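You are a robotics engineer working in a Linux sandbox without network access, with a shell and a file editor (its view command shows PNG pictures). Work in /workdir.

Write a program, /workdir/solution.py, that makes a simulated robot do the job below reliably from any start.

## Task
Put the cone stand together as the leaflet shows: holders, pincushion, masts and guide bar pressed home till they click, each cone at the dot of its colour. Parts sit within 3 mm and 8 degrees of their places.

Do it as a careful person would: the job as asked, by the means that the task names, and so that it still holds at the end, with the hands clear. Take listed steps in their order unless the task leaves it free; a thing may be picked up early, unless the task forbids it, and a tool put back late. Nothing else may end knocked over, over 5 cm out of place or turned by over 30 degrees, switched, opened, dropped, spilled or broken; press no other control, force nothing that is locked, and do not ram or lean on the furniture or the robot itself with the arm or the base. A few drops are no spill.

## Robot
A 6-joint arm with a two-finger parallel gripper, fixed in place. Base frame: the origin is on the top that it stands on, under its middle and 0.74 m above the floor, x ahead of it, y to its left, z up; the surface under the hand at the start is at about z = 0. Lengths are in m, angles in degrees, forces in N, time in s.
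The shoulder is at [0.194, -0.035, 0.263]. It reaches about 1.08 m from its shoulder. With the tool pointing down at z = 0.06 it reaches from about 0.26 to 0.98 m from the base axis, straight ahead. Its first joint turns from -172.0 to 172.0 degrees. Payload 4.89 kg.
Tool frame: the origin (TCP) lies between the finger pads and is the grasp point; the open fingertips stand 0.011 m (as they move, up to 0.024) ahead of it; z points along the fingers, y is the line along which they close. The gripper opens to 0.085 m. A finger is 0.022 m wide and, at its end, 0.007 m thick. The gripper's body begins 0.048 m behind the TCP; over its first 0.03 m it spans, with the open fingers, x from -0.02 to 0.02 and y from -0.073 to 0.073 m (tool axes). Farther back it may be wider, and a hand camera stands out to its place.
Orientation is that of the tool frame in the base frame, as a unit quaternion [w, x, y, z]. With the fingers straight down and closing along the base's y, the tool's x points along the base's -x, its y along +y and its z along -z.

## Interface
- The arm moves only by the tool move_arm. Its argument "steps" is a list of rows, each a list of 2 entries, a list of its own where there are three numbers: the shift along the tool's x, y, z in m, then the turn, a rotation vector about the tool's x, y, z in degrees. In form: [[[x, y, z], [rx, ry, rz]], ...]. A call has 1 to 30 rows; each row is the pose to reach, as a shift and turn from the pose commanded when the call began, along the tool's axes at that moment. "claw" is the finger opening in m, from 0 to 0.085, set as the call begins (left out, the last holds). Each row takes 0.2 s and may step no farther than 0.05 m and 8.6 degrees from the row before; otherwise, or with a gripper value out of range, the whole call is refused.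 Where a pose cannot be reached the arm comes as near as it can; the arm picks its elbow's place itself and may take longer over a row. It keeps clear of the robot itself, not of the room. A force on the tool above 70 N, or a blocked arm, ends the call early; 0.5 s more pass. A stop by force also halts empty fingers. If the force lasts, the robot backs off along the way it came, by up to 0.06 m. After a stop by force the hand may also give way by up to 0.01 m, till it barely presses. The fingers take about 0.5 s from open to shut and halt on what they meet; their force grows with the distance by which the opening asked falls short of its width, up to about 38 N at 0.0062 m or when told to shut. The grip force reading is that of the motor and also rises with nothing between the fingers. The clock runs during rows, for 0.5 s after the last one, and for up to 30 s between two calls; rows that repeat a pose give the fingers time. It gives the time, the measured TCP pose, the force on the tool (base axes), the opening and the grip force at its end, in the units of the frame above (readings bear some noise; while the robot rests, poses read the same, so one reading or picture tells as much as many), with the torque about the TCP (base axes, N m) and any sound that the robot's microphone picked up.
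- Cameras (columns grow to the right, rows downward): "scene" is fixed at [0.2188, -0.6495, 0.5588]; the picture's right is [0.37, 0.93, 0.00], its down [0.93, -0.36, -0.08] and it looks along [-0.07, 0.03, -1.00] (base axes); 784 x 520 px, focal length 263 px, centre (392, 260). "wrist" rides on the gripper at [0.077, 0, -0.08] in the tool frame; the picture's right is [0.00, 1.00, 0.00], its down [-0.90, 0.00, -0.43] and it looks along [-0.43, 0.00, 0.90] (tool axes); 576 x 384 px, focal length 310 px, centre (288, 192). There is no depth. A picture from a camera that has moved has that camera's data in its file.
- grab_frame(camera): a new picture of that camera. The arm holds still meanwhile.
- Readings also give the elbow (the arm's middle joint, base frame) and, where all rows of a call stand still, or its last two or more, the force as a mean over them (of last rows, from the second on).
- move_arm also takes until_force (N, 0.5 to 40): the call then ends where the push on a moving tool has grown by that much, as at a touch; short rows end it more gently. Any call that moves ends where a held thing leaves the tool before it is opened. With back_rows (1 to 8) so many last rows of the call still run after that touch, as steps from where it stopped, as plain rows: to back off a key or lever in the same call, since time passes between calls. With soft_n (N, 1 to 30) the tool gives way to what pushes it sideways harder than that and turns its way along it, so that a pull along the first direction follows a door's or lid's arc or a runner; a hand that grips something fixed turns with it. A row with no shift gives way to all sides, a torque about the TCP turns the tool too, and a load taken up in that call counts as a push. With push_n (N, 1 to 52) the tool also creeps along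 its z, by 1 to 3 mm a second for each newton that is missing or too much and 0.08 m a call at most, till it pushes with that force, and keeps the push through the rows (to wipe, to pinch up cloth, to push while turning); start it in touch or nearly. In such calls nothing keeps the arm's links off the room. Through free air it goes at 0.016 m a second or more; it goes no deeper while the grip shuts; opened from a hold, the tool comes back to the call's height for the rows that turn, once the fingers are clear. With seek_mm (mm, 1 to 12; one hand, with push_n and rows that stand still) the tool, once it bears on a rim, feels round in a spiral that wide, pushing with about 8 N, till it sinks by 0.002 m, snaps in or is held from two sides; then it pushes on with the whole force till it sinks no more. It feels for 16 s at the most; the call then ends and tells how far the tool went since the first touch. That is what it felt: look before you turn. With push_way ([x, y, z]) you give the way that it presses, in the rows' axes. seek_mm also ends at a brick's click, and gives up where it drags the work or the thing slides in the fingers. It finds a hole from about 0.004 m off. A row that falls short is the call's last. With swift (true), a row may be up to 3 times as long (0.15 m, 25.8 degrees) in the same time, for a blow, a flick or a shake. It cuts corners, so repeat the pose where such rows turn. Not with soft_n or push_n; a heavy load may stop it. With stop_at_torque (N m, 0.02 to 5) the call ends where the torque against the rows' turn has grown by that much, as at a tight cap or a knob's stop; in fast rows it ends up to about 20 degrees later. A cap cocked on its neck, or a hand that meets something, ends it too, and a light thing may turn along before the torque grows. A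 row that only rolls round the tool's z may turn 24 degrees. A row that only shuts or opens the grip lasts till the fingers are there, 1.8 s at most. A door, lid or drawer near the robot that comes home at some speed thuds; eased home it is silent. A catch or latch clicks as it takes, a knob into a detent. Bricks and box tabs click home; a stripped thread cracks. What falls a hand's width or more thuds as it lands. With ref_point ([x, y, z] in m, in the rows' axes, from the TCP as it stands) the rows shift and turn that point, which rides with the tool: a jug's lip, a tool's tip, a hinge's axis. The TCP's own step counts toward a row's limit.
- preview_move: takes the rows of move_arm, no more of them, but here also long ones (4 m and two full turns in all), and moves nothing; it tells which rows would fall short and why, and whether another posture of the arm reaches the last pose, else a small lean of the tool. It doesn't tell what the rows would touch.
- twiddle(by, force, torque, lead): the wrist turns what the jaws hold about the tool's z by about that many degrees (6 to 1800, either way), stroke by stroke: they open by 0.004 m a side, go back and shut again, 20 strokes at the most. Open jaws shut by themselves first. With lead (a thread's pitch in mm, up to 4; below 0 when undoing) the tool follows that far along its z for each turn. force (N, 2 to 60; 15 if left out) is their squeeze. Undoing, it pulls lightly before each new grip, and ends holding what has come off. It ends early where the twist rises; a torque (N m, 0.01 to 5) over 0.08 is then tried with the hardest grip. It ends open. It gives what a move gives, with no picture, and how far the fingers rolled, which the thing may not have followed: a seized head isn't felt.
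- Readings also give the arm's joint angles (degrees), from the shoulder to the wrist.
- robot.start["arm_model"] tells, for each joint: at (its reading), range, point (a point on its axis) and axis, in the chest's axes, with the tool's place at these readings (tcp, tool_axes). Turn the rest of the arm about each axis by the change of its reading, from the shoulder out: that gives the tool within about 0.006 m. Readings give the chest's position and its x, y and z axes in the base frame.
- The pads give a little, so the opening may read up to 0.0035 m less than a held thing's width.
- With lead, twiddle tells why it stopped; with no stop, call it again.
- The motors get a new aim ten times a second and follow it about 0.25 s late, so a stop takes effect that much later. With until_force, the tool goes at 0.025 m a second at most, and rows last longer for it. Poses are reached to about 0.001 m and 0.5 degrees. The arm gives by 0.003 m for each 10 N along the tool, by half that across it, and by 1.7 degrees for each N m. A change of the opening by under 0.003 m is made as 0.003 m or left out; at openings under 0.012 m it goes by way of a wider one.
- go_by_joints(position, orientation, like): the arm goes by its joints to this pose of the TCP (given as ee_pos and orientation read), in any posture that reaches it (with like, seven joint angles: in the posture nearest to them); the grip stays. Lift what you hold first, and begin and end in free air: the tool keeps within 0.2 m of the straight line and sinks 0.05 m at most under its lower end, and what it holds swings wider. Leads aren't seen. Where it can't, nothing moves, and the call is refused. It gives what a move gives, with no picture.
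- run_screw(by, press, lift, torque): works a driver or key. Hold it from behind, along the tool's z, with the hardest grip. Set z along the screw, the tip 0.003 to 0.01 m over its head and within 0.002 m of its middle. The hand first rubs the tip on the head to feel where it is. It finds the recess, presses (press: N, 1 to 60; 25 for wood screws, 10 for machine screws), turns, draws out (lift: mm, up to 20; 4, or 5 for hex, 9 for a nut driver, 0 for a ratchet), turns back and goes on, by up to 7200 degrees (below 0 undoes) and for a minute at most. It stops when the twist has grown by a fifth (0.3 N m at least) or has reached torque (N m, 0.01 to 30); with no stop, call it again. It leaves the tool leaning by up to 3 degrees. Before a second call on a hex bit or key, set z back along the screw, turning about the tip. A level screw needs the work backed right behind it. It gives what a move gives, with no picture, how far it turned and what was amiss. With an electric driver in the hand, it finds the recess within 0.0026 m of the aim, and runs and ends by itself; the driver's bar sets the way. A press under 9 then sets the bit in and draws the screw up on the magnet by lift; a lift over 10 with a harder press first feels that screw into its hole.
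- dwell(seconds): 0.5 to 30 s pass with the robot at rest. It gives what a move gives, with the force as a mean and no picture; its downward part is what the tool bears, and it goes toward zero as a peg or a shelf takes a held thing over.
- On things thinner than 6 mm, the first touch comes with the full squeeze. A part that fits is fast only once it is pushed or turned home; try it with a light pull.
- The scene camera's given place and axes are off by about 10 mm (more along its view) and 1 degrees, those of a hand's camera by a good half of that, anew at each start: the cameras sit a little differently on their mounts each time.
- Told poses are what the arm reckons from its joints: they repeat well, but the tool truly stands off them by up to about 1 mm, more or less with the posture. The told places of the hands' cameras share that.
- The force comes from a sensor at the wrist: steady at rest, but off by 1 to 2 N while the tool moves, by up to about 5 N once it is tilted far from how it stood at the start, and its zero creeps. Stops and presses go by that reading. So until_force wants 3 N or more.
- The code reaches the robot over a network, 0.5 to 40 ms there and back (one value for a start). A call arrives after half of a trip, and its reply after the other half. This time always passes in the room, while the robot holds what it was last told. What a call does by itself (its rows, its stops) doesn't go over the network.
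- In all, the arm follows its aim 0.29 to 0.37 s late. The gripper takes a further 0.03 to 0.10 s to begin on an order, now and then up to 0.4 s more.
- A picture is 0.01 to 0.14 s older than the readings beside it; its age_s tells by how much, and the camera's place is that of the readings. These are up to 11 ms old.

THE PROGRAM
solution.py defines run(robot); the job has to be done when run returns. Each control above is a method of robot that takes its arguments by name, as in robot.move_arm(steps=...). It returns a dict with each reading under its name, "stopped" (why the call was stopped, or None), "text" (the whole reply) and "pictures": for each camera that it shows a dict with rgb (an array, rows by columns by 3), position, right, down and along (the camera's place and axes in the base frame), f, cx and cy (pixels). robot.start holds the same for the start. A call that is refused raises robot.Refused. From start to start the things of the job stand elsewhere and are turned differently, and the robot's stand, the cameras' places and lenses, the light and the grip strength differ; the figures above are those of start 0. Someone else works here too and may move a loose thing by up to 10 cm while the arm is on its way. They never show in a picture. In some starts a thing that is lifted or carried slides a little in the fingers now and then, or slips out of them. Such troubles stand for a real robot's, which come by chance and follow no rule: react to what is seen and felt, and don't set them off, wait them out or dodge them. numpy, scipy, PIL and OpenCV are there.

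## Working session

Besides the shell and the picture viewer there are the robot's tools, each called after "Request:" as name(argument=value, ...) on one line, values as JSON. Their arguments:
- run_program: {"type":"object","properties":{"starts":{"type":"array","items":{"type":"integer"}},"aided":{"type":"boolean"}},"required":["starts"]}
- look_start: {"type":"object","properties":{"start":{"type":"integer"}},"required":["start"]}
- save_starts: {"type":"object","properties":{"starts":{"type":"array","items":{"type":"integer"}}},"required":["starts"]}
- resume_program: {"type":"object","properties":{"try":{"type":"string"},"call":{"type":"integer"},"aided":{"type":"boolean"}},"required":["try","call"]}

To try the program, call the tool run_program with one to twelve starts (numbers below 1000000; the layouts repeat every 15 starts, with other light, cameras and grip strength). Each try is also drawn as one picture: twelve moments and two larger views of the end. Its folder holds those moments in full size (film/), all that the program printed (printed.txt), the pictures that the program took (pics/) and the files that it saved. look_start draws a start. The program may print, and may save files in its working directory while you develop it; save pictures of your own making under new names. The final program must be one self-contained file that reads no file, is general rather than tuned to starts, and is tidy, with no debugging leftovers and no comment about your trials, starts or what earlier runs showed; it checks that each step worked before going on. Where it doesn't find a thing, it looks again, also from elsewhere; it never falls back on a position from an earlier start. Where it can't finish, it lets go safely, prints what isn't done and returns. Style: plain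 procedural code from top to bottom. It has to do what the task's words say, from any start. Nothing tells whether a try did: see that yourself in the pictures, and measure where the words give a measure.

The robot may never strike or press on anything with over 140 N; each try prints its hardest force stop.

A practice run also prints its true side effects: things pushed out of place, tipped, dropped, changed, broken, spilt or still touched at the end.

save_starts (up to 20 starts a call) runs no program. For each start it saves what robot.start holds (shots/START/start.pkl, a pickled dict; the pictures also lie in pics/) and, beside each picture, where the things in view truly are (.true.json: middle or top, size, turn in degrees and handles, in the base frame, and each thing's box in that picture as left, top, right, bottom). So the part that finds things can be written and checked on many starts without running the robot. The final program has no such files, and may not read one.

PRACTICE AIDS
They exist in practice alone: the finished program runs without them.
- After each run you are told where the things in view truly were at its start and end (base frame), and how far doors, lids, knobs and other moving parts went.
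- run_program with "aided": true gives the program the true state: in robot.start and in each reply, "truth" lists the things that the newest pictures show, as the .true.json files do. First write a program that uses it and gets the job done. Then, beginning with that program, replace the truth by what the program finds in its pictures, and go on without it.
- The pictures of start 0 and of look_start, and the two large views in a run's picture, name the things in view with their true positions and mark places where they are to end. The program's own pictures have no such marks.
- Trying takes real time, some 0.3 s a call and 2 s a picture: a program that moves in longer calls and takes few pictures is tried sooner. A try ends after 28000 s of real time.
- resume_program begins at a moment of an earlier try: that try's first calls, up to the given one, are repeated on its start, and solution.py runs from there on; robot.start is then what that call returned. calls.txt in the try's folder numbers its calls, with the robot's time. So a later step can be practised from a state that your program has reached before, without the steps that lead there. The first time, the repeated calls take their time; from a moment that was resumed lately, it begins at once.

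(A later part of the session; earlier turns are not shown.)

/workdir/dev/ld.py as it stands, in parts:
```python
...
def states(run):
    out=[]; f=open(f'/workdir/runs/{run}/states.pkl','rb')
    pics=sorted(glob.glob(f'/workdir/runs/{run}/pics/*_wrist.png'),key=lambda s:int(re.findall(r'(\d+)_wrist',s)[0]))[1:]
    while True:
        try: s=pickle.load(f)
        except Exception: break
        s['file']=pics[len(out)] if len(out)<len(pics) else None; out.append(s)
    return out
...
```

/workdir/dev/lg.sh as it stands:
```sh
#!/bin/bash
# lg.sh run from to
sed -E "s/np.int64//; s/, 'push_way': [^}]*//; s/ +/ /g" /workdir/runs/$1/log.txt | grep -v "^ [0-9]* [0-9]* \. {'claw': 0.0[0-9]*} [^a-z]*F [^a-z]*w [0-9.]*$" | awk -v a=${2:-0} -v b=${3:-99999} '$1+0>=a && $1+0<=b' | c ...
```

View /workdir/runs/016_start2/film.png

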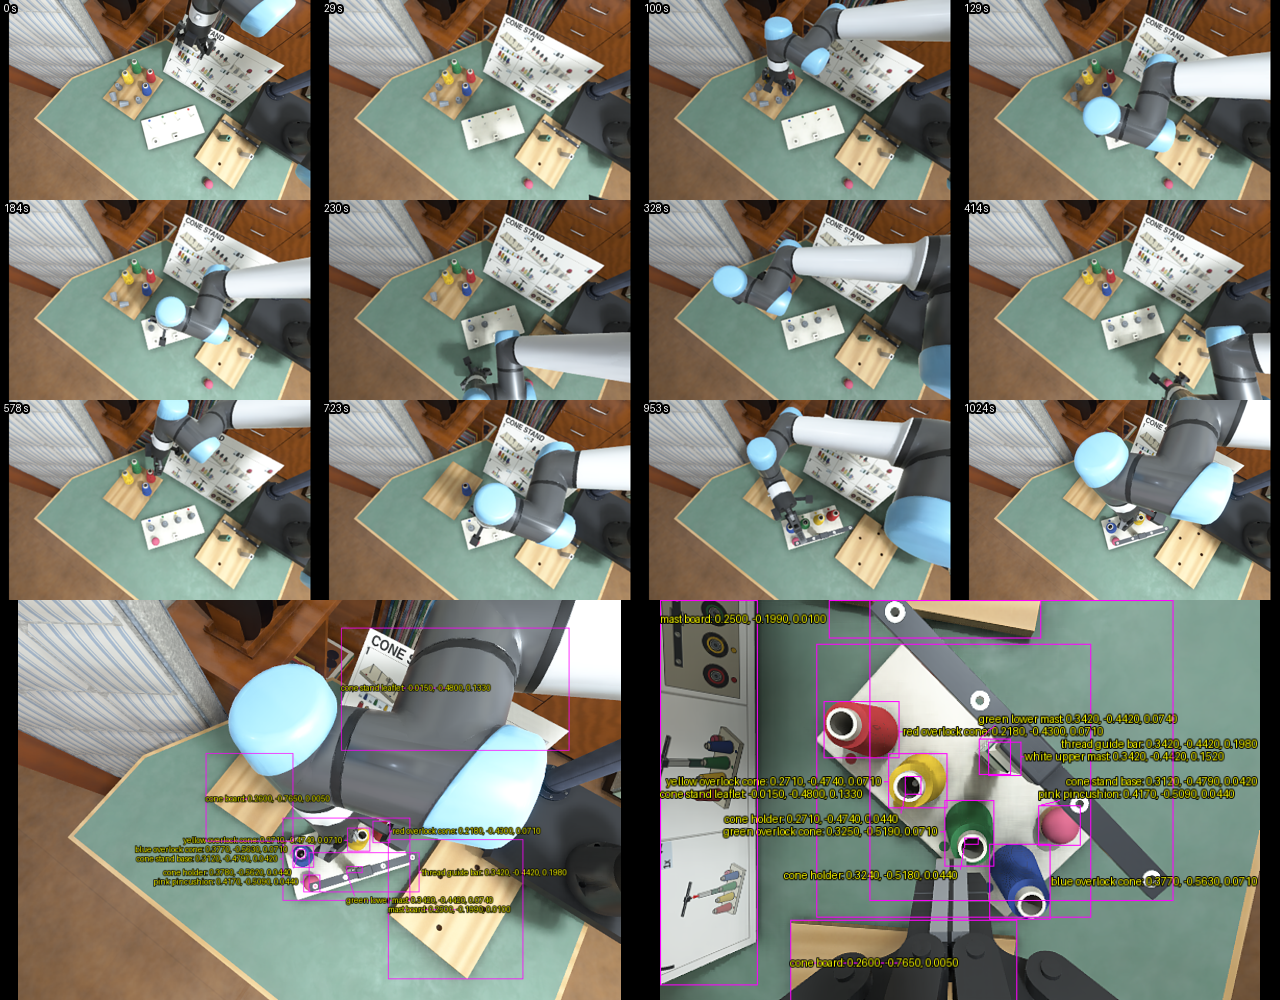

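```bash
cd /workdir/dev; ./lg.sh 016_start2 0 99999 170 | grep -v "base_stayed" | head -230 | tail -150
```

```text
 142 311 . {'push_n': 24.0} [ 0.272 -0.4752 0.0683] F [-1.1 3.5 10.7] w 0.0319
 143 312 . {'push_n': 24.0} [ 0.2723 -0.475 0.0609] F [-0.7 3.5 11. ] w 0.0319
 144 314 . {'push_n': 24.0} [ 0.2723 -0.4752 0.0561] F [ 1.3 8.1 19.1] w 0.0319 heard: snap
 146 317 put_in -> done
 146 317 advance ==== holder (failures 0)
 152 332 study -> holder at [ 0.356 -0.818 0.024] tilt 98 err [ 0.5 -0.8 -0.4] tilt 97.9/99
 152 332 take holder tool tilt 18 at [-5. 0. 21.] open 0.049 gap 16.3 excess 0 q [-75. 64. 56. 131. 104. 51.]
 156 342 . {'until_force': 6.0} [ 0.3587 -0.8131 0.0411] F [-0.3 0. 1.7] w 0.0493
 158 345 put_down holder
 161 354 check_grip shift [-4.4 -0.1 3.6] turn [-0.1 -2.3 -0.2] support 0.47 at [ 0.551 -0.448 0.059] tilt 16 err [ 1.4 1.3 -3.1] tilt 16.0/14
 163 359 . {'until_force': 4.0} [ 0.5407 -0.466 0.0344] F [-0.5 0.8 -0.2] w 0.0316
 165 362 put_down -> at [ 0.55 -0.45 0.022] tilt 14
 165 362 advance ==== holder (failures 0)
 171 374 study -> holder at [ 0.547 -0.459 0.021] tilt 0 err [ 1.3 0.1 -0.8] tilt 0.0/0
 171 374 take holder tool tilt 0 at [ 0. 0. 12.] open 0.049 gap 26.8 excess 0 q [ -55. 44. 94. 138. 90. -135.]
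 175 382 . {'until_force': 6.0} [ 0.5469 -0.4588 0.0342] F [-0.1 1.2 0.6] w 0.0493
 177 385 put_in holder
 179 391 check_grip shift [-0.4 -0. -0.1] turn [-0.2 0.3 0. ] support 0.49 at [ 0.22 -0.431 0.134] tilt 0 err [ 0.6 -0.2 -0.9] tilt 0.5/0
 180 393 line_up -> home [ 0.2187 -0.4316 0.057 ] tilt 0
 181 396 . {'until_force': 4.0} [ 0.2186 -0.431 0.0841] F [0.3 1.3 0.8] w 0.0325 stopped in row 12: touch
 182 397 . {'push_n': 10.0} [ 0.2188 -0.4313 0.0821] F [0.1 3.4 8.1] w 0.0325
 183 398 . {'push_n': 17.0} [ 0.2188 -0.4312 0.0762] F [-2. 4.1 6.7] w 0.0325
 184 400 . {'push_n': 17.0} [ 0.2187 -0.431 0.0749] F [-0.6 4.1 15. ] w 0.0325
 185 401 . {'push_n': 24.0} [ 0.2189 -0.4313 0.0737] F [-2.3 8.4 21.2] w 0.0325
 186 402 . {'push_n': 31.0} [ 0.2188 -0.4311 0.0622] F [-1.7 6.7 11.4] w 0.0325
 187 403 . {'push_n': 31.0} [ 0.2188 -0.4312 0.0563] F [-1.5 8.9 23.2] w 0.0325 heard: snap
 189 407 put_in -> done
 189 407 advance ==== pincushion (failures 0)
 194 417 study -> pincushion at [ 0.437 -0.212 0.021] tilt 0 err [ 0.5 -0.7 -0.4] tilt 0.0/0
 194 417 take pincushion tool tilt 0 at [0. 0. 7.] open 0.054 gap 38.4 excess 0 q [-47. 25. 135. 160. 90. -52.]
 198 426 . {'until_force': 6.0} [ 0.4358 -0.2116 0.0394] F [-0.1 0.8 0.4] w 0.0539
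 201 430 TROUBLE in take the fingers missed the pincushion
 201 430 recover 
 201 430 advance ==== pincushion (failures 1)
 210 444 study -> pincushion at [ 0.499 -0.151 0.02 ] tilt 116 err [ 1. -0. -0.2] tilt 116.3/117
 210 444 take pincushion tool tilt 16 at [-10. 0. 14.] open 0.054 gap 18.1 excess 0 q [-27. 31. 124. 149. 105. 110.]
 215 460 . {'until_force': 6.0} [ 0.5016 -0.1478 0.0315] F [0.8 0.7 1. ] w 0.0542
 217 463 put_down pincushion
 218 467 . {} [ 0.504 -0.2133 0.1599] F [-0.8 1. -1. ] w 0.0 heard: thud stopped in row 19: the held thing left the tool
 218 467 TROUBLE in put_down the pincushion slipped out of the fingers
 218 467 recover 
 218 467 survey (array([ 0.504 , -0.2133, 0. ]), 0.16, 4)
 230 492 study -> pincushion at [ 0.458 -0.125 0.019] tilt 95 err [ 0.6 0.1 -0.2] tilt 94.7/95
 230 492 advance ==== pincushion (failures 1)
 234 500 study -> pincushion at [ 0.458 -0.125 0.019] tilt 94 err [ 0.7 0.3 -0.4] tilt 94.2/95
 234 500 take pincushion tool tilt 14 at [-10. 0. 10.] open 0.054 gap 17.4 excess 0 q [-28. 27. 131. 152. 103. 116.]
 238 510 . {'until_force': 6.0} [ 0.4614 -0.1221 0.0307] F [-0.6 0.5 1.4] w 0.0539
 240 512 put_down pincushion
 242 519 check_grip shift [ 0.5 0. -0.1] turn [-0. 2.1 -0. ] support 0.52 at [ 0.511 -0.29 0.06 ] tilt 35 err [0.6 0.3 1.3] tilt 34.8/37
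 244 524 . {'until_force': 4.0} [ 0.5029 -0.2938 0.0313] F [ 0.7 1.2 -1.7] w 0.0372 stopped in row 10: touch
 246 527 put_down -> at [ 0.51 -0.29 0.021] tilt 37
 246 527 advance ==== pincushion (failures 1)
 252 538 study -> pincushion at [ 0.509 -0.291 0.019] tilt 36 err [ 0.5 0.3 -0.6] tilt 35.6/36
 252 538 take pincushion tool tilt 36 at [0. 0. 7.] open 0.054 gap 23.9 excess 0 q [-33. 41. 104. 127. 121. -59.]
 256 548 . {'until_force': 6.0} [ 0.5174 -0.2843 0.0348] F [-0.2 0.5 0.8] w 0.0542
 258 551 put_in pincushion
 260 558 check_grip shift [1.4 0. 1.5] turn [ 0.1 -1.9 -0. ] support 0.58 at [ 0.417 -0.511 0.077] tilt 2 err [-0.3 0.3 1.1] tilt 2.1/0
 261 559 line_up -> home [ 0.42 -0.5106 0.0624] tilt 2
 262 561 . {'until_force': 4.0} [ 0.4203 -0.5107 0.072 ] F [-0.7 1. -0.2] w 0.0372 stopped in row 5: touch
 263 566 . {'push_n': 8.0, 'seek_mm': 4.0} [ 0.4183 -0.5102 0.0656] F [1. 1. 0.8] w 0.0372 the tool went since the first touch: [-0.0017, 0.0008, 0.0003] stopped in row 3
 264 567 . {'push_n': 10.0} [ 0.4186 -0.5106 0.0654] F [0.1 3.3 9.9] w 0.0372
 265 568 . {'push_n': 17.0} [ 0.4189 -0.5104 0.0641] F [-1.6 6. 15. ] w 0.0372 heard: snap
 267 572 put_in -> done
 267 572 advance ==== red cone (failures 0)
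 272 582 study -> red cone at [ 0.16 -0.718 0.058] tilt 0 err [ 0.3 -0.6 -0. ] tilt 0.0/0
 272 582 take red cone tool tilt 0 at [ 0. 0. 48.] open 0.063 gap 24.0 excess 0 q [-93. 45. 82. 128. 90. 29.]
 276 590 . {'until_force': 6.0} [ 0.16 -0.7174 0.0785] F [-0.7 0.5 0.8] w 0.0629
 278 593 put_in red cone
 280 599 check_grip shift [-0.3 0. 0.8] turn [-0. -0.2 -0. ] support 0.59 at [ 0.219 -0.431 0.158] tilt 1 err [ 0.1 -0.5 -0.9] tilt 0.6/1
 281 600 line_up -> home [ 0.2191 -0.4307 0.092 ] tilt 0
 282 604 . {'until_force': 4.0} [ 0.2187 -0.4308 0.0917] F [0.4 0.9 1.3] w 0.0437 stopped in row 16: touch
 285 607 in_place -> red cone True support 0.85 at [ 0.219 -0.431 0.071] tilt 0 err [ 1. -1. -0.2] tilt 0.0/0
 285 607 put_in -> done
 285 607 advance ==== yellow cone (failures 0)
 290 616 study -> yellow cone at [ 0.235 -0.814 0.058] tilt 0 err [ 0.2 -0.6 -0. ] tilt 0.0/0
 290 616 take yellow cone tool tilt 0 at [ 0. 0. 48.] open 0.063 gap 22.8 excess 0 q [-87. 59. 55. 114. 90. -48.]
 294 624 . {'until_force': 6.0} [ 0.2355 -0.813 0.0784] F [-0.6 1.2 0.5] w 0.0632
 296 626 put_in yellow cone
 297 630 . {} [ 0.2366 -0.8032 0.25 ] F [0. 0.3 0.8] w 0.0 heard: thud stopped in row 12: the held thing left the tool
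 297 630 TROUBLE in line_up the yellow cone slipped out of the fingers
 297 630 recover 
 297 630 survey (array([ 0.2366, -0.8032, 0. ]), 0.16, 4)
 310 662 study -> yellow cone at [ 0.236 -0.815 0.058] tilt 0 err [-0.1 -0.7 0.1] tilt 0.0/0
 310 662 advance ==== yellow cone (failures 0)
 314 668 study -> yellow cone at [ 0.236 -0.815 0.058] tilt 0 err [ 0.2 -0.5 -0.1] tilt 0.0/0
 314 668 take yellow cone tool tilt 0 at [ 0. 0. 48.] open 0.063 gap 22.9 excess 0 q [-87. 59. 55. 114. 90. -46.]
 318 676 . {'until_force': 6.0} [ 0.2367 -0.8141 0.0778] F [0.4 1.7 0.9] w 0.0632
 320 679 put_in yellow cone
 323 687 check_grip shift [-0.1 -0. 5.3] turn [-0.1 0.4 0. ] support 0.53 at [ 0.272 -0.475 0.154] tilt 0 err [ 1.3 0. -0.9] tilt 0.3/0
 324 689 line_up -> home [ 0.272 -0.4748 0.0965] tilt 0
 325 693 . {'until_force': 4.0} [ 0.2718 -0.4747 0.0956] F [-0.2 1.4 1.5] w 0.0425 stopped in row 16: touch
 328 696 in_place -> yellow cone True support 0.64 at [ 0.272 -0.475 0.071] tilt 0 err [ 1.1 -1. -0.2] tilt 0.0/0
 328 696 put_in -> done
 328 696 advance ==== green cone (failures 0)
 333 704 study -> green cone at [ 0.16 -0.814 0.058] tilt 0 err [ 0.2 -0.6 -0.1] tilt 0.0/0
 333 704 take green cone tool tilt 0 at [ 0. 0. 48.] open 0.063 gap 41.7 excess 0 q [-92. 57. 59. 116. 90. 56.]
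 337 712 . {'until_force': 6.0} [ 0.1604 -0.8137 0.0776] F [0. 1.1 0.8] w 0.0632
 339 715 put_in green cone
 342 723 check_grip shift [-0.3 0. 0.1] turn [-0. -0.1 0. ] support 0.46 at [ 0.325 -0.52 0.16 ] tilt 0 err [ 0.6 -0.1 0.2] tilt 0.2/0
 343 725 line_up -> home [ 0.3254 -0.5196 0.0912] tilt 0
 344 729 . {'until_force': 4.0} [ 0.3257 -0.5197 0.0912] F [-0.4 2.4 1.7] w 0.0437 stopped in row 16: touch
 347 732 in_place -> green cone True support 0.80 at [ 0.325 -0.52 0.071] tilt 0 err [ 0.2 -0.6 -0.2] tilt 0.0/0
 347 732 put_in -> done
 347 732 advance ==== blue cone (failures 0)
 352 740 study -> blue cone at [ 0.233 -0.694 0.058] tilt 0 err [ 0.3 -0.8 -0.3] tilt 0.0/0
 352 740 take blue cone tool tilt 0 at [ 0. 0. 48.] open 0.063 gap 61.9 excess 0 q [-87. 44. 85. 129. 90. -4.]
 356 748 . {'until_force': 6.0} [ 0.2329 -0.6938 0.0774] F [0.2 0.8 0.6] w 0.0632
 358 751 put_in blue cone
 360 756 check_grip shift [-0. 0. 0.5] turn [0.2 0.2 0. ] support 0.59 at [ 0.378 -0.564 0.16 ] tilt 0 err [ 0.7 -0.7 -0.2] tilt 0.5/0
 361 757 line_up -> home [ 0.378 -0.5634 0.0916] tilt 0
 362 761 . {'until_force': 4.0} [ 0.3776 -0.5639 0.091 ] F [-0.1 1.6 1.3] w 0.0431 stopped in row 16: touch
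 365 764 in_place -> blue cone True support 0.85 at [ 0.378 -0.563 0.071] tilt 0 err [ 1.2 -0.4 -0.2] tilt 0.0/0
 365 764 put_in -> done
 365 764 advance ==== lower mast (failures 0)
 371 776 study -> lower mast at [ 0.229 -0.257 0.054] tilt 0 err [-0.6 -0.4 -0.8] tilt 0.0/0 yaw 0.1
 371 776 take lower mast tool tilt 10 at [-2. 0. 55.] open 0.034 gap 58.3 excess 0 q [-74. 3. 148. 148. 99. 111.]
 375 786 . {'until_force': 6.0} [ 0.2319 -0.2571 0.0981] F [-0.8 1.5 0.2] w 0.0344
 377 788 put_in lower mast
 380 798 check_grip shift [-1.4 0. 3.5] turn [ 0.1 -1.4 0.1] support 0.66 at [ 0.341 -0.443 0.111] tilt 1 err [-1.7 1.4 -1.3] tilt 1.4/0 yaw -0.3
 381 799 line_up -> home [ 0.3458 -0.4455 0.1202] tilt 9
 382 800 . {'until_force': 4.0} [ 0.3454 -0.4454 0.1319] F [-0.2 1.4 1.1] w 0.018 stopped in row 5: touch
 383 809 . {'push_n': 8.0, 'seek_mm': 4.0} [ 0.342 -0.4427 0.1203] F [-0.5 1.6 1.5] w 0.018 the tool went since the first touch: [-0.0036, 0.0028, -0.0115] stopped in row
 384 810 . {'push_n': 10.0} [ 0.342 -0.4429 0.1199] F [-1. 2.4 8.1] w 0.018
 385 812 . {'push_n': 17.0} [ 0.3435 -0.4435 0.119 ] F [ 4.8 2.5 11.5] w 0.018 heard: snap
 387 815 put_in -> done
 387 815 advance ==== upper mast (failures 0)
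 392 829 study -> upper mast at [ 0.241 -0.138 0.047] tilt 0 err [ 0.6 -0.1 -1.3] tilt 0.0/0 yaw 0.3
 392 829 take upper mast tool tilt 20 at [-3. 0. 41.] open 0.031 gap 48.7 excess 0 q [-55. 2. 154. 142. 105. 132.]
 396 839 . {'until_force': 6.0} [ 0.2454 -0.138 0.082 ] F [-0.5 1. 0.8] w 0.0307
 398 841 put_in upper mast
 401 851 check_grip shift [-0.2 0.1 -0.2] turn [ 0.1 -0.2 0.1] support 0.66 at [ 0.343 -0.443 0.192] tilt 0 err [ 0.3 -0.1 -0.5] tilt 0.5/0 yaw 0.1
 402 853 line_up -> home [ 0.347 -0.4462 0.1861] tilt 20
 403 855 . {'until_force': 4.0} [ 0.3467 -0.4463 0.1873] F [-1.2 1.4 0.9] w 0.0149 stopped in row 7: touch
 404 856 . {'push_n': 10.0} [ 0.3468 -0.4465 0.1871] F [-1.7 2.7 10.8] w 0.0149
 405 857 . {'push_n': 17.0} [ 0.347 -0.4464 0.1862] F [-2. 5. 14.5] w 0.0149 heard: snap
 407 861 put_in -> done
 407 861 advance ==== guide bar (failures 0)
 412 868 study -> guide bar at [ 0.159 -0.191 0.022] tilt 0 err [-0.6 0.1 -2.5] tilt 0.0/0 yaw -0.1
 412 868 take guide bar tool tilt 30 at [66. 0. 10.] open 0.030 gap 7.1 excess 0 q [-98. 18. 138. 126. 91. -2.]
 416 882 . {'until_force': 6.0} [ 0.1527 -0.269 0.0483] F [-0.5 1.2 -0.2] w 0.0301
 418 885 put_in guide bar
 419 887 . {} [ 0.2263 -0.3299 0.1508] F [-0.8 1.3 -1.6] w 0.0 stopped in row 7: the held thing left the tool
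 419 887 TROUBLE in line_up the guide bar slipped out of the fingers
 419 887 recover 
 419 887 survey (array([ 0.2263, -0.3299, 0. ]), 0.16, 4)
 430 919 study -> guide bar at [ 0.198 -0.238 0.028] tilt 89 err [ 0.2 -0.7 -0.3] tilt 89.4/90 yaw 0.0
 430 919 advance ==== guide bar (failures 0)
 435 930 study -> guide bar at [ 0.198 -0.238 0.028] tilt 89 err [ 0.3 -0.6 -0.1] tilt 89.4/90 yaw -0.1
 435 930 take guide bar tool tilt 10 at [68. 5. 15.] open 0.021 gap 8.9 excess 0 q [-91. 16. 144. 150. 88. 9.]
 439 941 . {'until_force': 6.0} [ 0.195 -0.3111 0.046 ] F [-0.2 2. -0.1] w 0.022
```

```bash
cd /workdir/dev; grep -n "" /workdir/runs/016_start2/log.txt | awk '$2+0>=189 && $2+0<=203 || 0' | cut -c1-200; sed -n '/ 194 /,/ 210 /p' /workdir/runs/016_start2/log.txt | cut -c1-200; echo; grep -B8 -A6 "fingers missed" /workdir/runs/016_start0/log.txt | cut -c1-200; ./lg.sh 016_start2 439 999 200
```

```text
138: 189   407    put_in -> done
139: 189   407  advance ==== pincushion (failures 0)
140: 190   408      . {'claw': 0.085} [ 0.2184 -0.4319  0.1176] F [ 0.2  0.7 -0.3] w 0.0849
141: 194   417    study -> pincushion at [ 0.437 -0.212  0.021] tilt 0 err [ 0.5 -0.7 -0.4] tilt 0.0/0
142: 194   417    take pincushion tool tilt 0 at [0. 0. 7.] open 0.054 gap 38.4 excess 0 q [-47.  25. 135. 160.  90. -52.]
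143: 195   421      . {'claw': 0.054} [ 0.4144 -0.2183  0.1184] F [0.5 1.  0.3] w 0.0539
144: 198   426      . {'until_force': 6.0} [ 0.4358 -0.2116  0.0394] F [-0.1  0.8  0.4] w 0.0539
145: 199   427      . {'claw': 0.0} [ 0.4361 -0.2119  0.0395] F [0.2 1.2 0.6] w 0.0
146: 200   428      . {'claw': 0.054} [ 0.4359 -0.2115  0.0395] F [0.4 0.8 0.8] w 0.0542
147: 201   430      TROUBLE in take the fingers missed the pincushion
148: 201   430  recover 
149: 201   430  advance ==== pincushion (failures 1)
150: 202   431      . {'claw': 0.085} [ 0.4358 -0.2114  0.1096] F [ 0.3  0.8 -0.1] w 0.0853
  87   194      . {'claw': 0.085} [ 0.3245 -0.5193  0.124 ] F [ 0.3  0.9 -0.2] w 0.0853
  91   205    study -> holder at [ 0.357 -0.749  0.023] tilt 98 err [ 0.7 -0.3 -0.2] tilt 98.4/99
  91   205    take holder tool tilt 2 at [-5.  0. 23.] open 0.049 gap 20.5 excess 0 q [-78.  59.  62. 119.  91. -33.]
  92   209      . {'claw': 0.049} [ 0.3549 -0.7527  0.1257] F [ 0.7 -0.1  0.5] w 0.0493
  95   215      . {'until_force': 6.0} [ 0.3566 -0.7497  0.0406] F [0.2 0.4 0.5] w 0.0493
  96   216      . {'claw': 0.0} [ 0.3566 -0.7498  0.0409] F [0.  0.6 0.2] w 0.0325
  97   218    put_down holder
 100   226      check_grip shift [ 0.3  0.  -0. ] turn [ 0.  -0.1 -0. ] support 0.58 at [ 0.53  -0.431  0.055] tilt 98 err [ 0.6  0.3 -0.5] tilt 98.1/98
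 102   230      . {'until_force': 4.0} [ 0.5309 -0.4291  0.0317] F [0.1 0.1 1.8] w 0.0325 stopped in row 10: touch
 103   231      . {'claw': 0.0485} [ 0.5309 -0.4291  0.0316] F [-0.1  0.5  1.2] w 0.0487
 104   233    put_down -> at [ 0.531 -0.43   0.014] tilt 98
 104   233  advance ==== holder (failures 0)
 105   235      . {'claw': 0.085} [ 0.5317 -0.4266  0.1012] F [0.7 0.5 0.1] w 0.0849
 109   241    study -> holder at [ 0.531 -0.43   0.015] tilt 100 err [ 0.7 -0.5  0.7] tilt 99.8/99
 109   241    take holder tool tilt 20 at [-5.  0. 21.] open 0.049 gap 15.9 excess 0 q [ -62.   43.   96.  129.   73. -122.]
 110   246      . {'claw': 0.049} [ 0.5107 -0.4148  0.113 ] F [1.1 0.5 1.1] w 0.0487
 113   254      . {'until_force': 6.0} [ 0.5278 -0.4357  0.0318] F [-0.2  0.4  0. ] w 0.0487
 114   256      . {'claw': 0.0} [ 0.5278 -0.4358  0.0318] F [0.1 0.9 0.5] w 0.0325
 115   257    put_down holder
 118   265      check_grip shift [0.2 0.1 0.9] turn [0.2 1.4 0.2] support 0.41 at [ 0.511 -0.369  0.065] tilt 13 err [ 0.7  0.8 -0.6] tilt 12.7/13
 120   270      . {'until_force': 4.0} [ 0.5096 -0.3873  0.0327] F [-1.5 -1.3 -1.2] w 0.0325 stopped in row 10: touch
 121   271      . {'claw': 0.0485} [ 0.5096 -0.3873  0.0326] F [-1.1 -1.2 -1.8] w 0.0487
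 122   273    put_down -> at [ 0.51  -0.37   0.025] tilt 14
 122   273  advance ==== holder (failures 0)
 123   274      . {'claw': 0.085} [ 0.5094 -0.4495  0.063 ] F [-0.5 -0.2 -2.6] w 0.0849
 128   285    study -> holder at [ 0.51  -0.378  0.021] tilt 0 err [ 0.8 -0.2 -0.9] tilt 0.0/0
 128   285    take holder tool tilt 0 at [ 0.  0. 12.] open 0.049 gap 26.7 excess 0 q [ -53.   37.  109.  146.   90. -148.]
 129   287      . {'claw': 0.049} [ 0.5135 -0.3945  0.1236] F [-0.6  0.3  0. ] w 0.0487
 132   293      . {'until_force': 6.0} [ 0.5097 -0.3782  0.0344] F [-0.4  0.2  1.1] w 0.0487
 133   294      . {'claw': 0.0} [ 0.5095 -0.3783  0.0345] F [-0.2  1.2  1.3] w 0.0319
 134   296    put_in holder
 136   302        check_grip shift [-0.2  0.   0.1] turn [ 0.2  0.3 -0. ] support 0.52 at [ 0.272 -0.475  0.133] tilt 1 err [ 0.3  0.2 -1.2] tilt 0.6/0
 136   302        base_stayed -> True at [ 0.313 -0.48   0.042] tilt 0 err [ 0.6 -0.5 -0.2] tilt 0.0/0 yaw 0.2 xy [ 312.6137 -480.4676]
 137   304      line_up -> home [ 0.272  -0.4756  0.0572] tilt 0
 138   306      . {'until_force': 4.0} [ 0.272 -0.475  0.084] F [0.  0.6 0.8] w 0.0319 stopped in row 12: touch
 139   308      . {'push_n': 10.0} [ 0.2722 -0.4755  0.0823] F [0.2 3.  9.3] w 0.0319
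 140   309      . {'push_n': 17.0} [ 0.2722 -0.4751  0.0762] F [-0.9  1.7  6.3] w 0.0319
 141   310      . {'push_n': 17.0} [ 0.2722 -0.4752  0.0745] F [-1.2  4.5 15.3] w 0.0319
 142   311      . {'push_n': 24.0} [ 0.272  -0.4752  0.0683] F [-1.1  3.5 10.7] w 0.0319
 143   312      . {'push_n': 24.0} [ 0.2723 -0.475   0.0609] F [-0.7  3.5 11. ] w 0.0319
 144   314      . {'push_n': 24.0} [ 0.2723 -0.4752  0.0561] F [ 1.3  8.1 19.1] w 0.0319 heard: snap
 145   315      . {'claw': 0.0439} [ 0.2724 -0.4751  0.056 ] F [-0.1  0.7  0.1] w 0.044
 146   317    put_in -> done
 146   317  advance ==== holder (failures 0)
 147   318      . {'claw': 0.085} [ 0.2723 -0.4763  0.1194] F [ 0.4  0.1 -0.3] w 0.0853
 152   332    study -> holder at [ 0.356 -0.818  0.024] tilt 98 err [ 0.5 -0.8 -0.4] tilt 97.9/99
 152   332    take holder tool tilt 18 at [-5.  0. 21.] open 0.049 gap 16.3 excess 0 q [-75.  64.  56. 131. 104.  51.]
 153   336      . {'claw': 0.049} [ 0.3519 -0.7933  0.1225] F [-0.2  0.3  1.3] w 0.0493
 156   342      . {'until_force': 6.0} [ 0.3587 -0.8131  0.0411] F [-0.3  0.   1.7] w 0.0493
 157   344      . {'claw': 0.0} [ 0.3587 -0.813   0.0414] F [-0.4 -0.1  4.6] w 0.0325
 158   345    put_down holder
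 161   354      check_grip shift [-4.4 -0.1  3.6] turn [-0.1 -2.3 -0.2] support 0.47 at [ 0.551 -0.448  0.059] tilt 16 err [ 1.4  1.3 -3.1] tilt 16.0/14
 163   359      . {'until_force': 4.0} [ 0.5407 -0.466   0.0344] F [-0.5  0.8 -0.2] w 0.0316
 164   360      . {'claw': 0.0476} [ 0.5407 -0.466   0.0334] F [ 0.2  0.2 -2.9] w 0.0484
 165   362    put_down -> at [ 0.55  -0.45   0.022] tilt 14
 165   362  advance ==== holder (failures 0)
 166   363      . {'claw': 0.085} [ 0.5087 -0.5226  0.0594] F [ 0.3  0.3 -3.4] w 0.0853
 171   374    study -> holder at [ 0.547 -0.459  0.021] tilt 0 err [ 1.3  0.1 -0.8] tilt 0.0/0
 171   374    take holder tool tilt 0 at [ 0.  0. 12.] open 0.049 gap 26.8 excess 0 q [ -55.   44.   94.  138.   90. -135.]
 172   377      . {'claw': 0.049} [ 0.5497 -0.4751  0.1211] F [-0.2  0.7  0.1] w 0.0493
 175   382      . {'until_force': 6.0} [ 0.5469 -0.4588  0.0342] F [-0.1  1.2  0.6] w 0.0493
 176   384      . {'claw': 0.0} [ 0.5469 -0.4588  0.0342] F [0.  0.8 0.4] w 0.0325
 177   385    put_in holder
 179   391        check_grip shift [-0.4 -0.  -0.1] turn [-0.2  0.3  0. ] support 0.49 at [ 0.22  -0.431  0.134] tilt 0 err [ 0.6 -0.2 -0.9] tilt 0.5/0
 179   391        base_stayed -> True at [ 0.313 -0.481  0.042] tilt 0 err [ 0.6 -0.6 -0.2] tilt 0.0/0 yaw 0.2 xy [ 312.5747 -480.6245]
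 180   393      line_up -> home [ 0.2187 -0.4316  0.057 ] tilt 0
 181   396      . {'until_force': 4.0} [ 0.2186 -0.431   0.0841] F [0.3 1.3 0.8] w 0.0325 stopped in row 12: touch
 182   397      . {'push_n': 10.0} [ 0.2188 -0.4313  0.0821] F [0.1 3.4 8.1] w 0.0325
 183   398      . {'push_n': 17.0} [ 0.2188 -0.4312  0.0762] F [-2.   4.1  6.7] w 0.0325
 184   400      . {'push_n': 17.0} [ 0.2187 -0.431   0.0749] F [-0.6  4.1 15. ] w 0.0325
 185   401      . {'push_n': 24.0} [ 0.2189 -0.4313  0.0737] F [-2.3  8.4 21.2] w 0.0325
 186   402      . {'push_n': 31.0} [ 0.2188 -0.4311  0.0622] F [-1.7  6.7 11.4] w 0.0325
 187   403      . {'push_n': 31.0} [ 0.2188 -0.4312  0.0563] F [-1.5  8.9 23.2] w 0.0325 heard: snap
 188   405      . {'claw': 0.0445} [ 0.2187 -0.431   0.0563] F [0.8 0.4 0.7] w 0.045
 189   407    put_in -> done
 189   407  advance ==== pincushion (failures 0)
 190   408      . {'claw': 0.085} [ 0.2184 -0.4319  0.1176] F [ 0.2  0.7 -0.3] w 0.0849
 194   417    study -> pincushion at [ 0.437 -0.212  0.021] tilt 0 err [ 0.5 -0.7 -0.4] tilt 0.0/0
 194   417    take pincushion tool tilt 0 at [0. 0. 7.] open 0.054 gap 38.4 excess 0 q [-47.  25. 135. 160.  90. -52.]
 195   421      . {'claw': 0.054} [ 0.4144 -0.2183  0.1184] F [0.5 1.  0.3] w 0.0539
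 198   426      . {'until_force': 6.0} [ 0.4358 -0.2116  0.0394] F [-0.1  0.8  0.4] w 0.0539
 199   427      . {'claw': 0.0} [ 0.4361 -0.2119  0.0395] F [0.2 1.2 0.6] w 0.0
 200   428      . {'claw': 0.054} [ 0.4359 -0.2115  0.0395] F [0.4 0.8 0.8] w 0.0542
 201   430      TROUBLE in take the fingers missed the pincushion
 201   430  recover 
 201   430  advance ==== pincushion (failures 1)
 202   431      . {'claw': 0.085} [ 0.4358 -0.2114  0.1096] F [ 0.3  0.8 -0.1] w 0.0853
 210   444    study -> pincushion at [ 0.499 -0.151  0.02 ] tilt 116 err [ 1.  -0.  -0.2] tilt 116.3/117

  57   146  advance ==== holder (failures 0)
  58   148      . {'claw': 0.085} [ 0.2379 -0.5841  0.1145] F [-0.8  1.5 -1.6] w 0.0852
  62   157    study -> holder at [ 0.36  -0.831  0.031] tilt 0 err [ 0.5 -0.  -0.5] tilt 0.0/0
  62   157    take holder tool tilt 0 at [ 0.  0. 12.] open 0.049 gap 24.3 excess 0 q [-79.  70.  37. 108.  90.  36.]
  63   160      . {'claw': 0.049} [ 0.3755 -0.8033  0.1211] F [-0.9  1.1 -1.1] w 0.0492
  66   165      . {'until_force': 6.0} [ 0.3605 -0.8311  0.0444] F [-0.1  1.6  0. ] w 0.0492
  67   166      . {'claw': 0.0} [ 0.3606 -0.8312  0.0445] F [0.  1.7 0.2] w 0.0
  68   167      . {'claw': 0.049} [ 0.3606 -0.8311  0.0445] F [-0.2  1.6  0.3] w 0.0492
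  69   169      TROUBLE in take the fingers missed the holder
  69   169  recover 
  69   169  advance ==== holder (failures 0)
  70   170      . {'claw': 0.085} [ 0.3605 -0.831   0.1148] F [-0.5  1.3 -1.6] w 0.0852
  74   178    study -> holder at [ 0.31  -0.746  0.023] tilt 97 err [ 0.3  0.2 -0.9] tilt 96.6/99
  74   178    take holder tool tilt 37 at [-5.  0. 19.] open 0.042 gap 5.7 excess 0 q [-76.  55.  92. 181. 106.  22.]
  75   182      . {'claw': 0.042} [ 0.3273 -0.7715  0.1139] F [-0.8  0.5 -0.8] w 0.042
 439 941 . {'until_force': 6.0} [ 0.195 -0.3111 0.046 ] F [-0.2 2. -0.1] w 0.022
 441 943 put_in guide bar
 444 953 check_grip shift [0. 0. 0.] turn [-0. 0. 0.] support 0.16 at [ 0.343 -0.444 0.238] tilt 0 err [ 0.6 -0.5 0.4] tilt 0.3/0 yaw 0.1
 444 953 base_stayed -> True at [ 0.312 -0.48 0.042] tilt 0 err [ 0.1 -1.1 -0.2] tilt 0.0/0 yaw 0.2 xy [ 312.1172 -480.1131]
 445 956 line_up -> home [ 0.3865 -0.5037 0.2078] tilt 90
 446 959 . {'until_force': 4.0} [ 0.3867 -0.5036 0.2093] F [-0.7 0.6 -2.7] w 0.0059 stopped in row 14: touch
 447 959 check_grip shift [0. 0. 0.] turn [-0. 0. 0.] support 0.15 at [ 0.343 -0.443 0.199] tilt 0 err [ 0.5 -0. -0.2] tilt 0.0/0 yaw 0.2
 450 964 in_place -> guide bar False support 0.10 at [ 0.343 -0.443 0.197] tilt 0 err [ 0.8 -0.2 -1.7] tilt 0.0/0 yaw 0.2
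 455 974 in_place -> guide bar True support 0.37 at [ 0.343 -0.443 0.197] tilt 0 err [ 0.8 -0.2 -1.7] tilt 0.0/0 yaw 0.2
 455 974 press guide bar
 458 984 . {'until_force': 4.0} [ 0.3433 -0.4434 0.2408] F [-0.1 1.2 1.2] w 0.0 stopped in row 14: touch
 459 986 . {'push_n': 10.0} [ 0.3432 -0.4436 0.2407] F [ 0. 2.3 10.3] w 0.0
 460 987 . {'push_n': 17.0} [ 0.3431 -0.4436 0.2406] F [ 0.6 2.8 16.7] w 0.0
 461 988 . {'push_n': 24.0} [ 0.3432 -0.4437 0.2405] F [ 0.4 4.1 23.5] w 0.0
 462 989 . {'push_n': 31.0} [ 0.3434 -0.4434 0.2396] F [ 0.1 6.2 28.9] w 0.0 heard: snap
 463 991 put_in -> done
 463 991 check_base 
 472 1021 base_stayed -> True at [ 0.312 -0.48 0.042] tilt 0 err [ 0.3 -0.9 -0.2] tilt 0.0/0 yaw 0.3 xy [ 312.2905 -479.8733]
 472 1021 in_place -> red cone True support 0.64 at [ 0.219 -0.431 0.071] tilt 0 err [ 0.6 -0.7 -0.2] tilt 0.0/0
 472 1021 in_place -> yellow cone True support 0.59 at [ 0.272 -0.475 0.071] tilt 0 err [ 0.7 -0.8 -0.2] tilt 0.0/0
 472 1021 in_place -> green cone True support 0.73 at [ 0.325 -0.519 0.071] tilt 0 err [-0.2 0.2 -0.2] tilt 0.0/0
 472 1021 in_place -> blue cone True support 0.77 at [ 0.378 -0.563 0.071] tilt 0 err [ 0.9 0.1 -0.2] tilt 0.0/0
 472 1021 all_there -> True
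```

```bash
cd /workdir/runs/016_start2; ls; ls pics | tr '\n' ' ' | cut -c1-1500; sed -n 195,203p calls.txt | cut -c1-250
```

```text
calls.txt
film
film.png
log.txt
pics
printed.txt
solution.py
states.pkl
000_scene.json 000_scene.png 000_wrist.json 000_wrist.png 002_wrist.json 002_wrist.png 005_wrist.json 005_wrist.png 007_wrist.json 007_wrist.png 010_wrist.json 010_wrist.png 012_wrist.json 012_wrist.png 015_wrist.json 015_wrist.png 019_wrist.json 019_wrist.png 021_wrist.json 021_wrist.png 024_wrist.json 024_wrist.png 026_wrist.json 026_wrist.png 029_wrist.json 029_wrist.png 032_wrist.json 032_wrist.png 035_wrist.json 035_wrist.png 037_wrist.json 037_wrist.png 040_wrist.json 040_wrist.png 042_wrist.json 042_wrist.png 045_wrist.json 045_wrist.png 050_wrist.json 050_wrist.png 054_wrist.json 054_wrist.png 060_wrist.json 060_wrist.png 076_wrist.json 076_wrist.png 081_wrist.json 081_wrist.png 084_wrist.json 084_wrist.png 091_wrist.json 091_wrist.png 110_wrist.json 110_wrist.png 113_wrist.json 113_wrist.png 116_wrist.json 116_wrist.png 123_wrist.json 123_wrist.png 131_wrist.json 131_wrist.png 133_wrist.json 133_wrist.png 137_wrist.json 137_wrist.png 144_wrist.json 144_wrist.png 152_wrist.json 152_wrist.png 155_wrist.json 155_wrist.png 158_wrist.json 158_wrist.png 164_wrist.json 164_wrist.png 178_wrist.json 178_wrist.png 182_wrist.json 182_wrist.png 185_wrist.json 185_wrist.png 192_wrist.json 192_wrist.png 200_wrist.json 200_wrist.png 203_wrist.json 203_wrist.png 206_wrist.json 206_wrist.png 212_wrist.json 212_wrist.png 226_wrist.json 226_wrist.png 228_wrist.json 228_wrist.png 231_wrist.json 231_wrist.png 238_wrist.json 238_wrist.png 241_wrist.json 241_wrist.png 243_wrist.json 243_wr
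195 420.6 s move_arm
196 422.5 s move_arm
197 422.5 s grab_frame
198 425.9 s move_arm
199 426.9 s move_arm
200 428.1 s move_arm
201 430.1 s move_arm
202 431.1 s move_arm
203 432.9 s move_arm
```

```bash
cd /workdir/dev; cat v1.py ld.py; python3 - <<'E'
exec(open('ld.py').read())
for run,call,nm in (('016_start2',197,'pink'),('016_start0',65,'holder')):
    for s in states(run):
        if abs(s['call']-call)<12:
            print(run,s['call'],s['where'][:2],[(u['name'],np.round(u['centre'],3),u['tilt']) for u in s['truth'] if nm in u['name']])
E
```

```text
exec(open('ld.py').read())
def draw(v, things, box=None, sc=2):
    im=cv2.resize(v['rgb'].astype(np.uint8),None,fx=sc,fy=sc,interpolation=cv2.INTER_CUBIC)
    for t,col in things:
        for c,p,n in outline(v,t,t['T'],('solids','marks')):
            for u in project(v,apply(t['T'],p)): cv2.circle(im,tuple(np.rint((u+0.5)*sc-0.5).astype(int).tolist()),1,col,-1)
    if box: im=im[box[1]*sc:box[3]*sc,box[0]*sc:box[2]*sc]
    return im
def at(run,call): return [s for s in states(run) if s['call']==call][0]
if __name__=='__main__':
    ims=[]
    for run,call in (('013_start2',331),('013_start6',503),('013_start2',372),('013_start0',562),('013_start0',612)):
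        s=at(run,call); v=use(s); p=S['held']
        ims.append(draw(v,[(dict(p,T=v['tool']@p['grip']),(255,0,0))],(188,60,388,330)))
    Image.fromarray(np.hstack(ims)).save('/tmp/a.png')
import sys, pickle, glob, re, time
sys.path.insert(0,'/workdir')
import numpy as np
np.set_printoptions(suppress=True, linewidth=200, precision=4)
exec(open('/workdir/final.py').read())
from PIL import Image
def states(run):
    out=[]; f=open(f'/workdir/runs/{run}/states.pkl','rb')
    pics=sorted(glob.glob(f'/workdir/runs/{run}/pics/*_wrist.png'),key=lambda s:int(re.findall(r'(\d+)_wrist',s)[0]))[1:]
    while True:
        try: s=pickle.load(f)
        except Exception: break
        s['file']=pics[len(out)] if len(out)<len(pics) else None; out.append(s)
    return out
def use(s, keep=False):
    import copy
    s=copy.deepcopy(s)
    S.update(mount=s['mount'],width=s['width'],mat=s['mat'],table=s['table'][0],things=s['things'],held=s['held'],calibrated=s['cal'],rng=np.random.default_rng(0),sounds=[],stops=[],overhang=OVERHANG,dots=CONE_COLOURS)
    S['told mount']=s['told']; S['table box']=s['table'][1]
    v=view_of(s); S['at']=v['tool']; S['first view']=dict(v,clear=clear_of_fingers(v,OPEN))
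    return v
def view_of(s):
    return as_view(dict(s['pic'],rgb=np.array(Image.open(s['file']).convert('RGB'))),s['width'])
016_start2 192 ['look', 'close_views'] [('pink pincushion', array([ 0.436, -0.211,  0.021]), 0)]
016_start2 194 ['look', 'close_views'] [('pink pincushion', array([ 0.436, -0.211,  0.021]), 0)]
016_start2 197 ['look', 'take'] [('pink pincushion', array([ 0.436, -0.211,  0.021]), 0)]
016_start2 204 ['look', 'close_views'] [('pink pincushion', array([ 0.498, -0.151,  0.02 ]), 117)]
016_start2 206 ['look', 'close_views'] [('pink pincushion', array([ 0.498, -0.151,  0.02 ]), 117)]
016_start2 208 ['look', 'close_views'] [('pink pincushion', array([ 0.498, -0.151,  0.02 ]), 117)]
016_start0 60 ['look', 'close_views'] [('cone holder', array([ 0.36 , -0.831,  0.031]), 0), ('cone holder', array([ 0.237, -0.585,  0.044]), 0), ('cone holder', array([ 0.3  , -0.857,  0.024]), 98), ('cone holder', array([ 0.31 , -0.746,  0.024]), 99)]
016_start0 62 ['look', 'close_views'] [('cone holder', array([ 0.36 , -0.831,  0.031]), 0), ('cone holder', array([ 0.237, -0.585,  0.044]), 0), ('cone holder', array([ 0.3  , -0.857,  0.024]), 98), ('cone holder', array([ 0.31 , -0.746,  0.024]), 99)]
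016_start0 65 ['look', 'take'] [('cone holder', array([ 0.36 , -0.831,  0.031]), 0), ('cone holder', array([ 0.237, -0.585,  0.044]), 0), ('cone holder', array([ 0.3  , -0.857,  0.024]), 98), ('cone holder', array([ 0.31 , -0.746,  0.024]), 99)]
016_start0 72 ['look', 'close_views'] [('cone holder', array([ 0.368, -0.802,  0.031]), 0), ('cone holder', array([ 0.237, -0.585,  0.044]), 0), ('cone holder', array([ 0.3  , -0.857,  0.024]), 98), ('cone holder', array([ 0.31 , -0.746,  0.024]), 99)]
016_start0 74 ['look', 'close_views'] [('cone holder', array([ 0.368, -0.802,  0.031]), 0), ('cone holder', array([ 0.237, -0.585,  0.044]), 0), ('cone holder', array([ 0.3  , -0.857,  0.024]), 98), ('cone holder', array([ 0.31 , -0.746,  0.024]), 99)]
```

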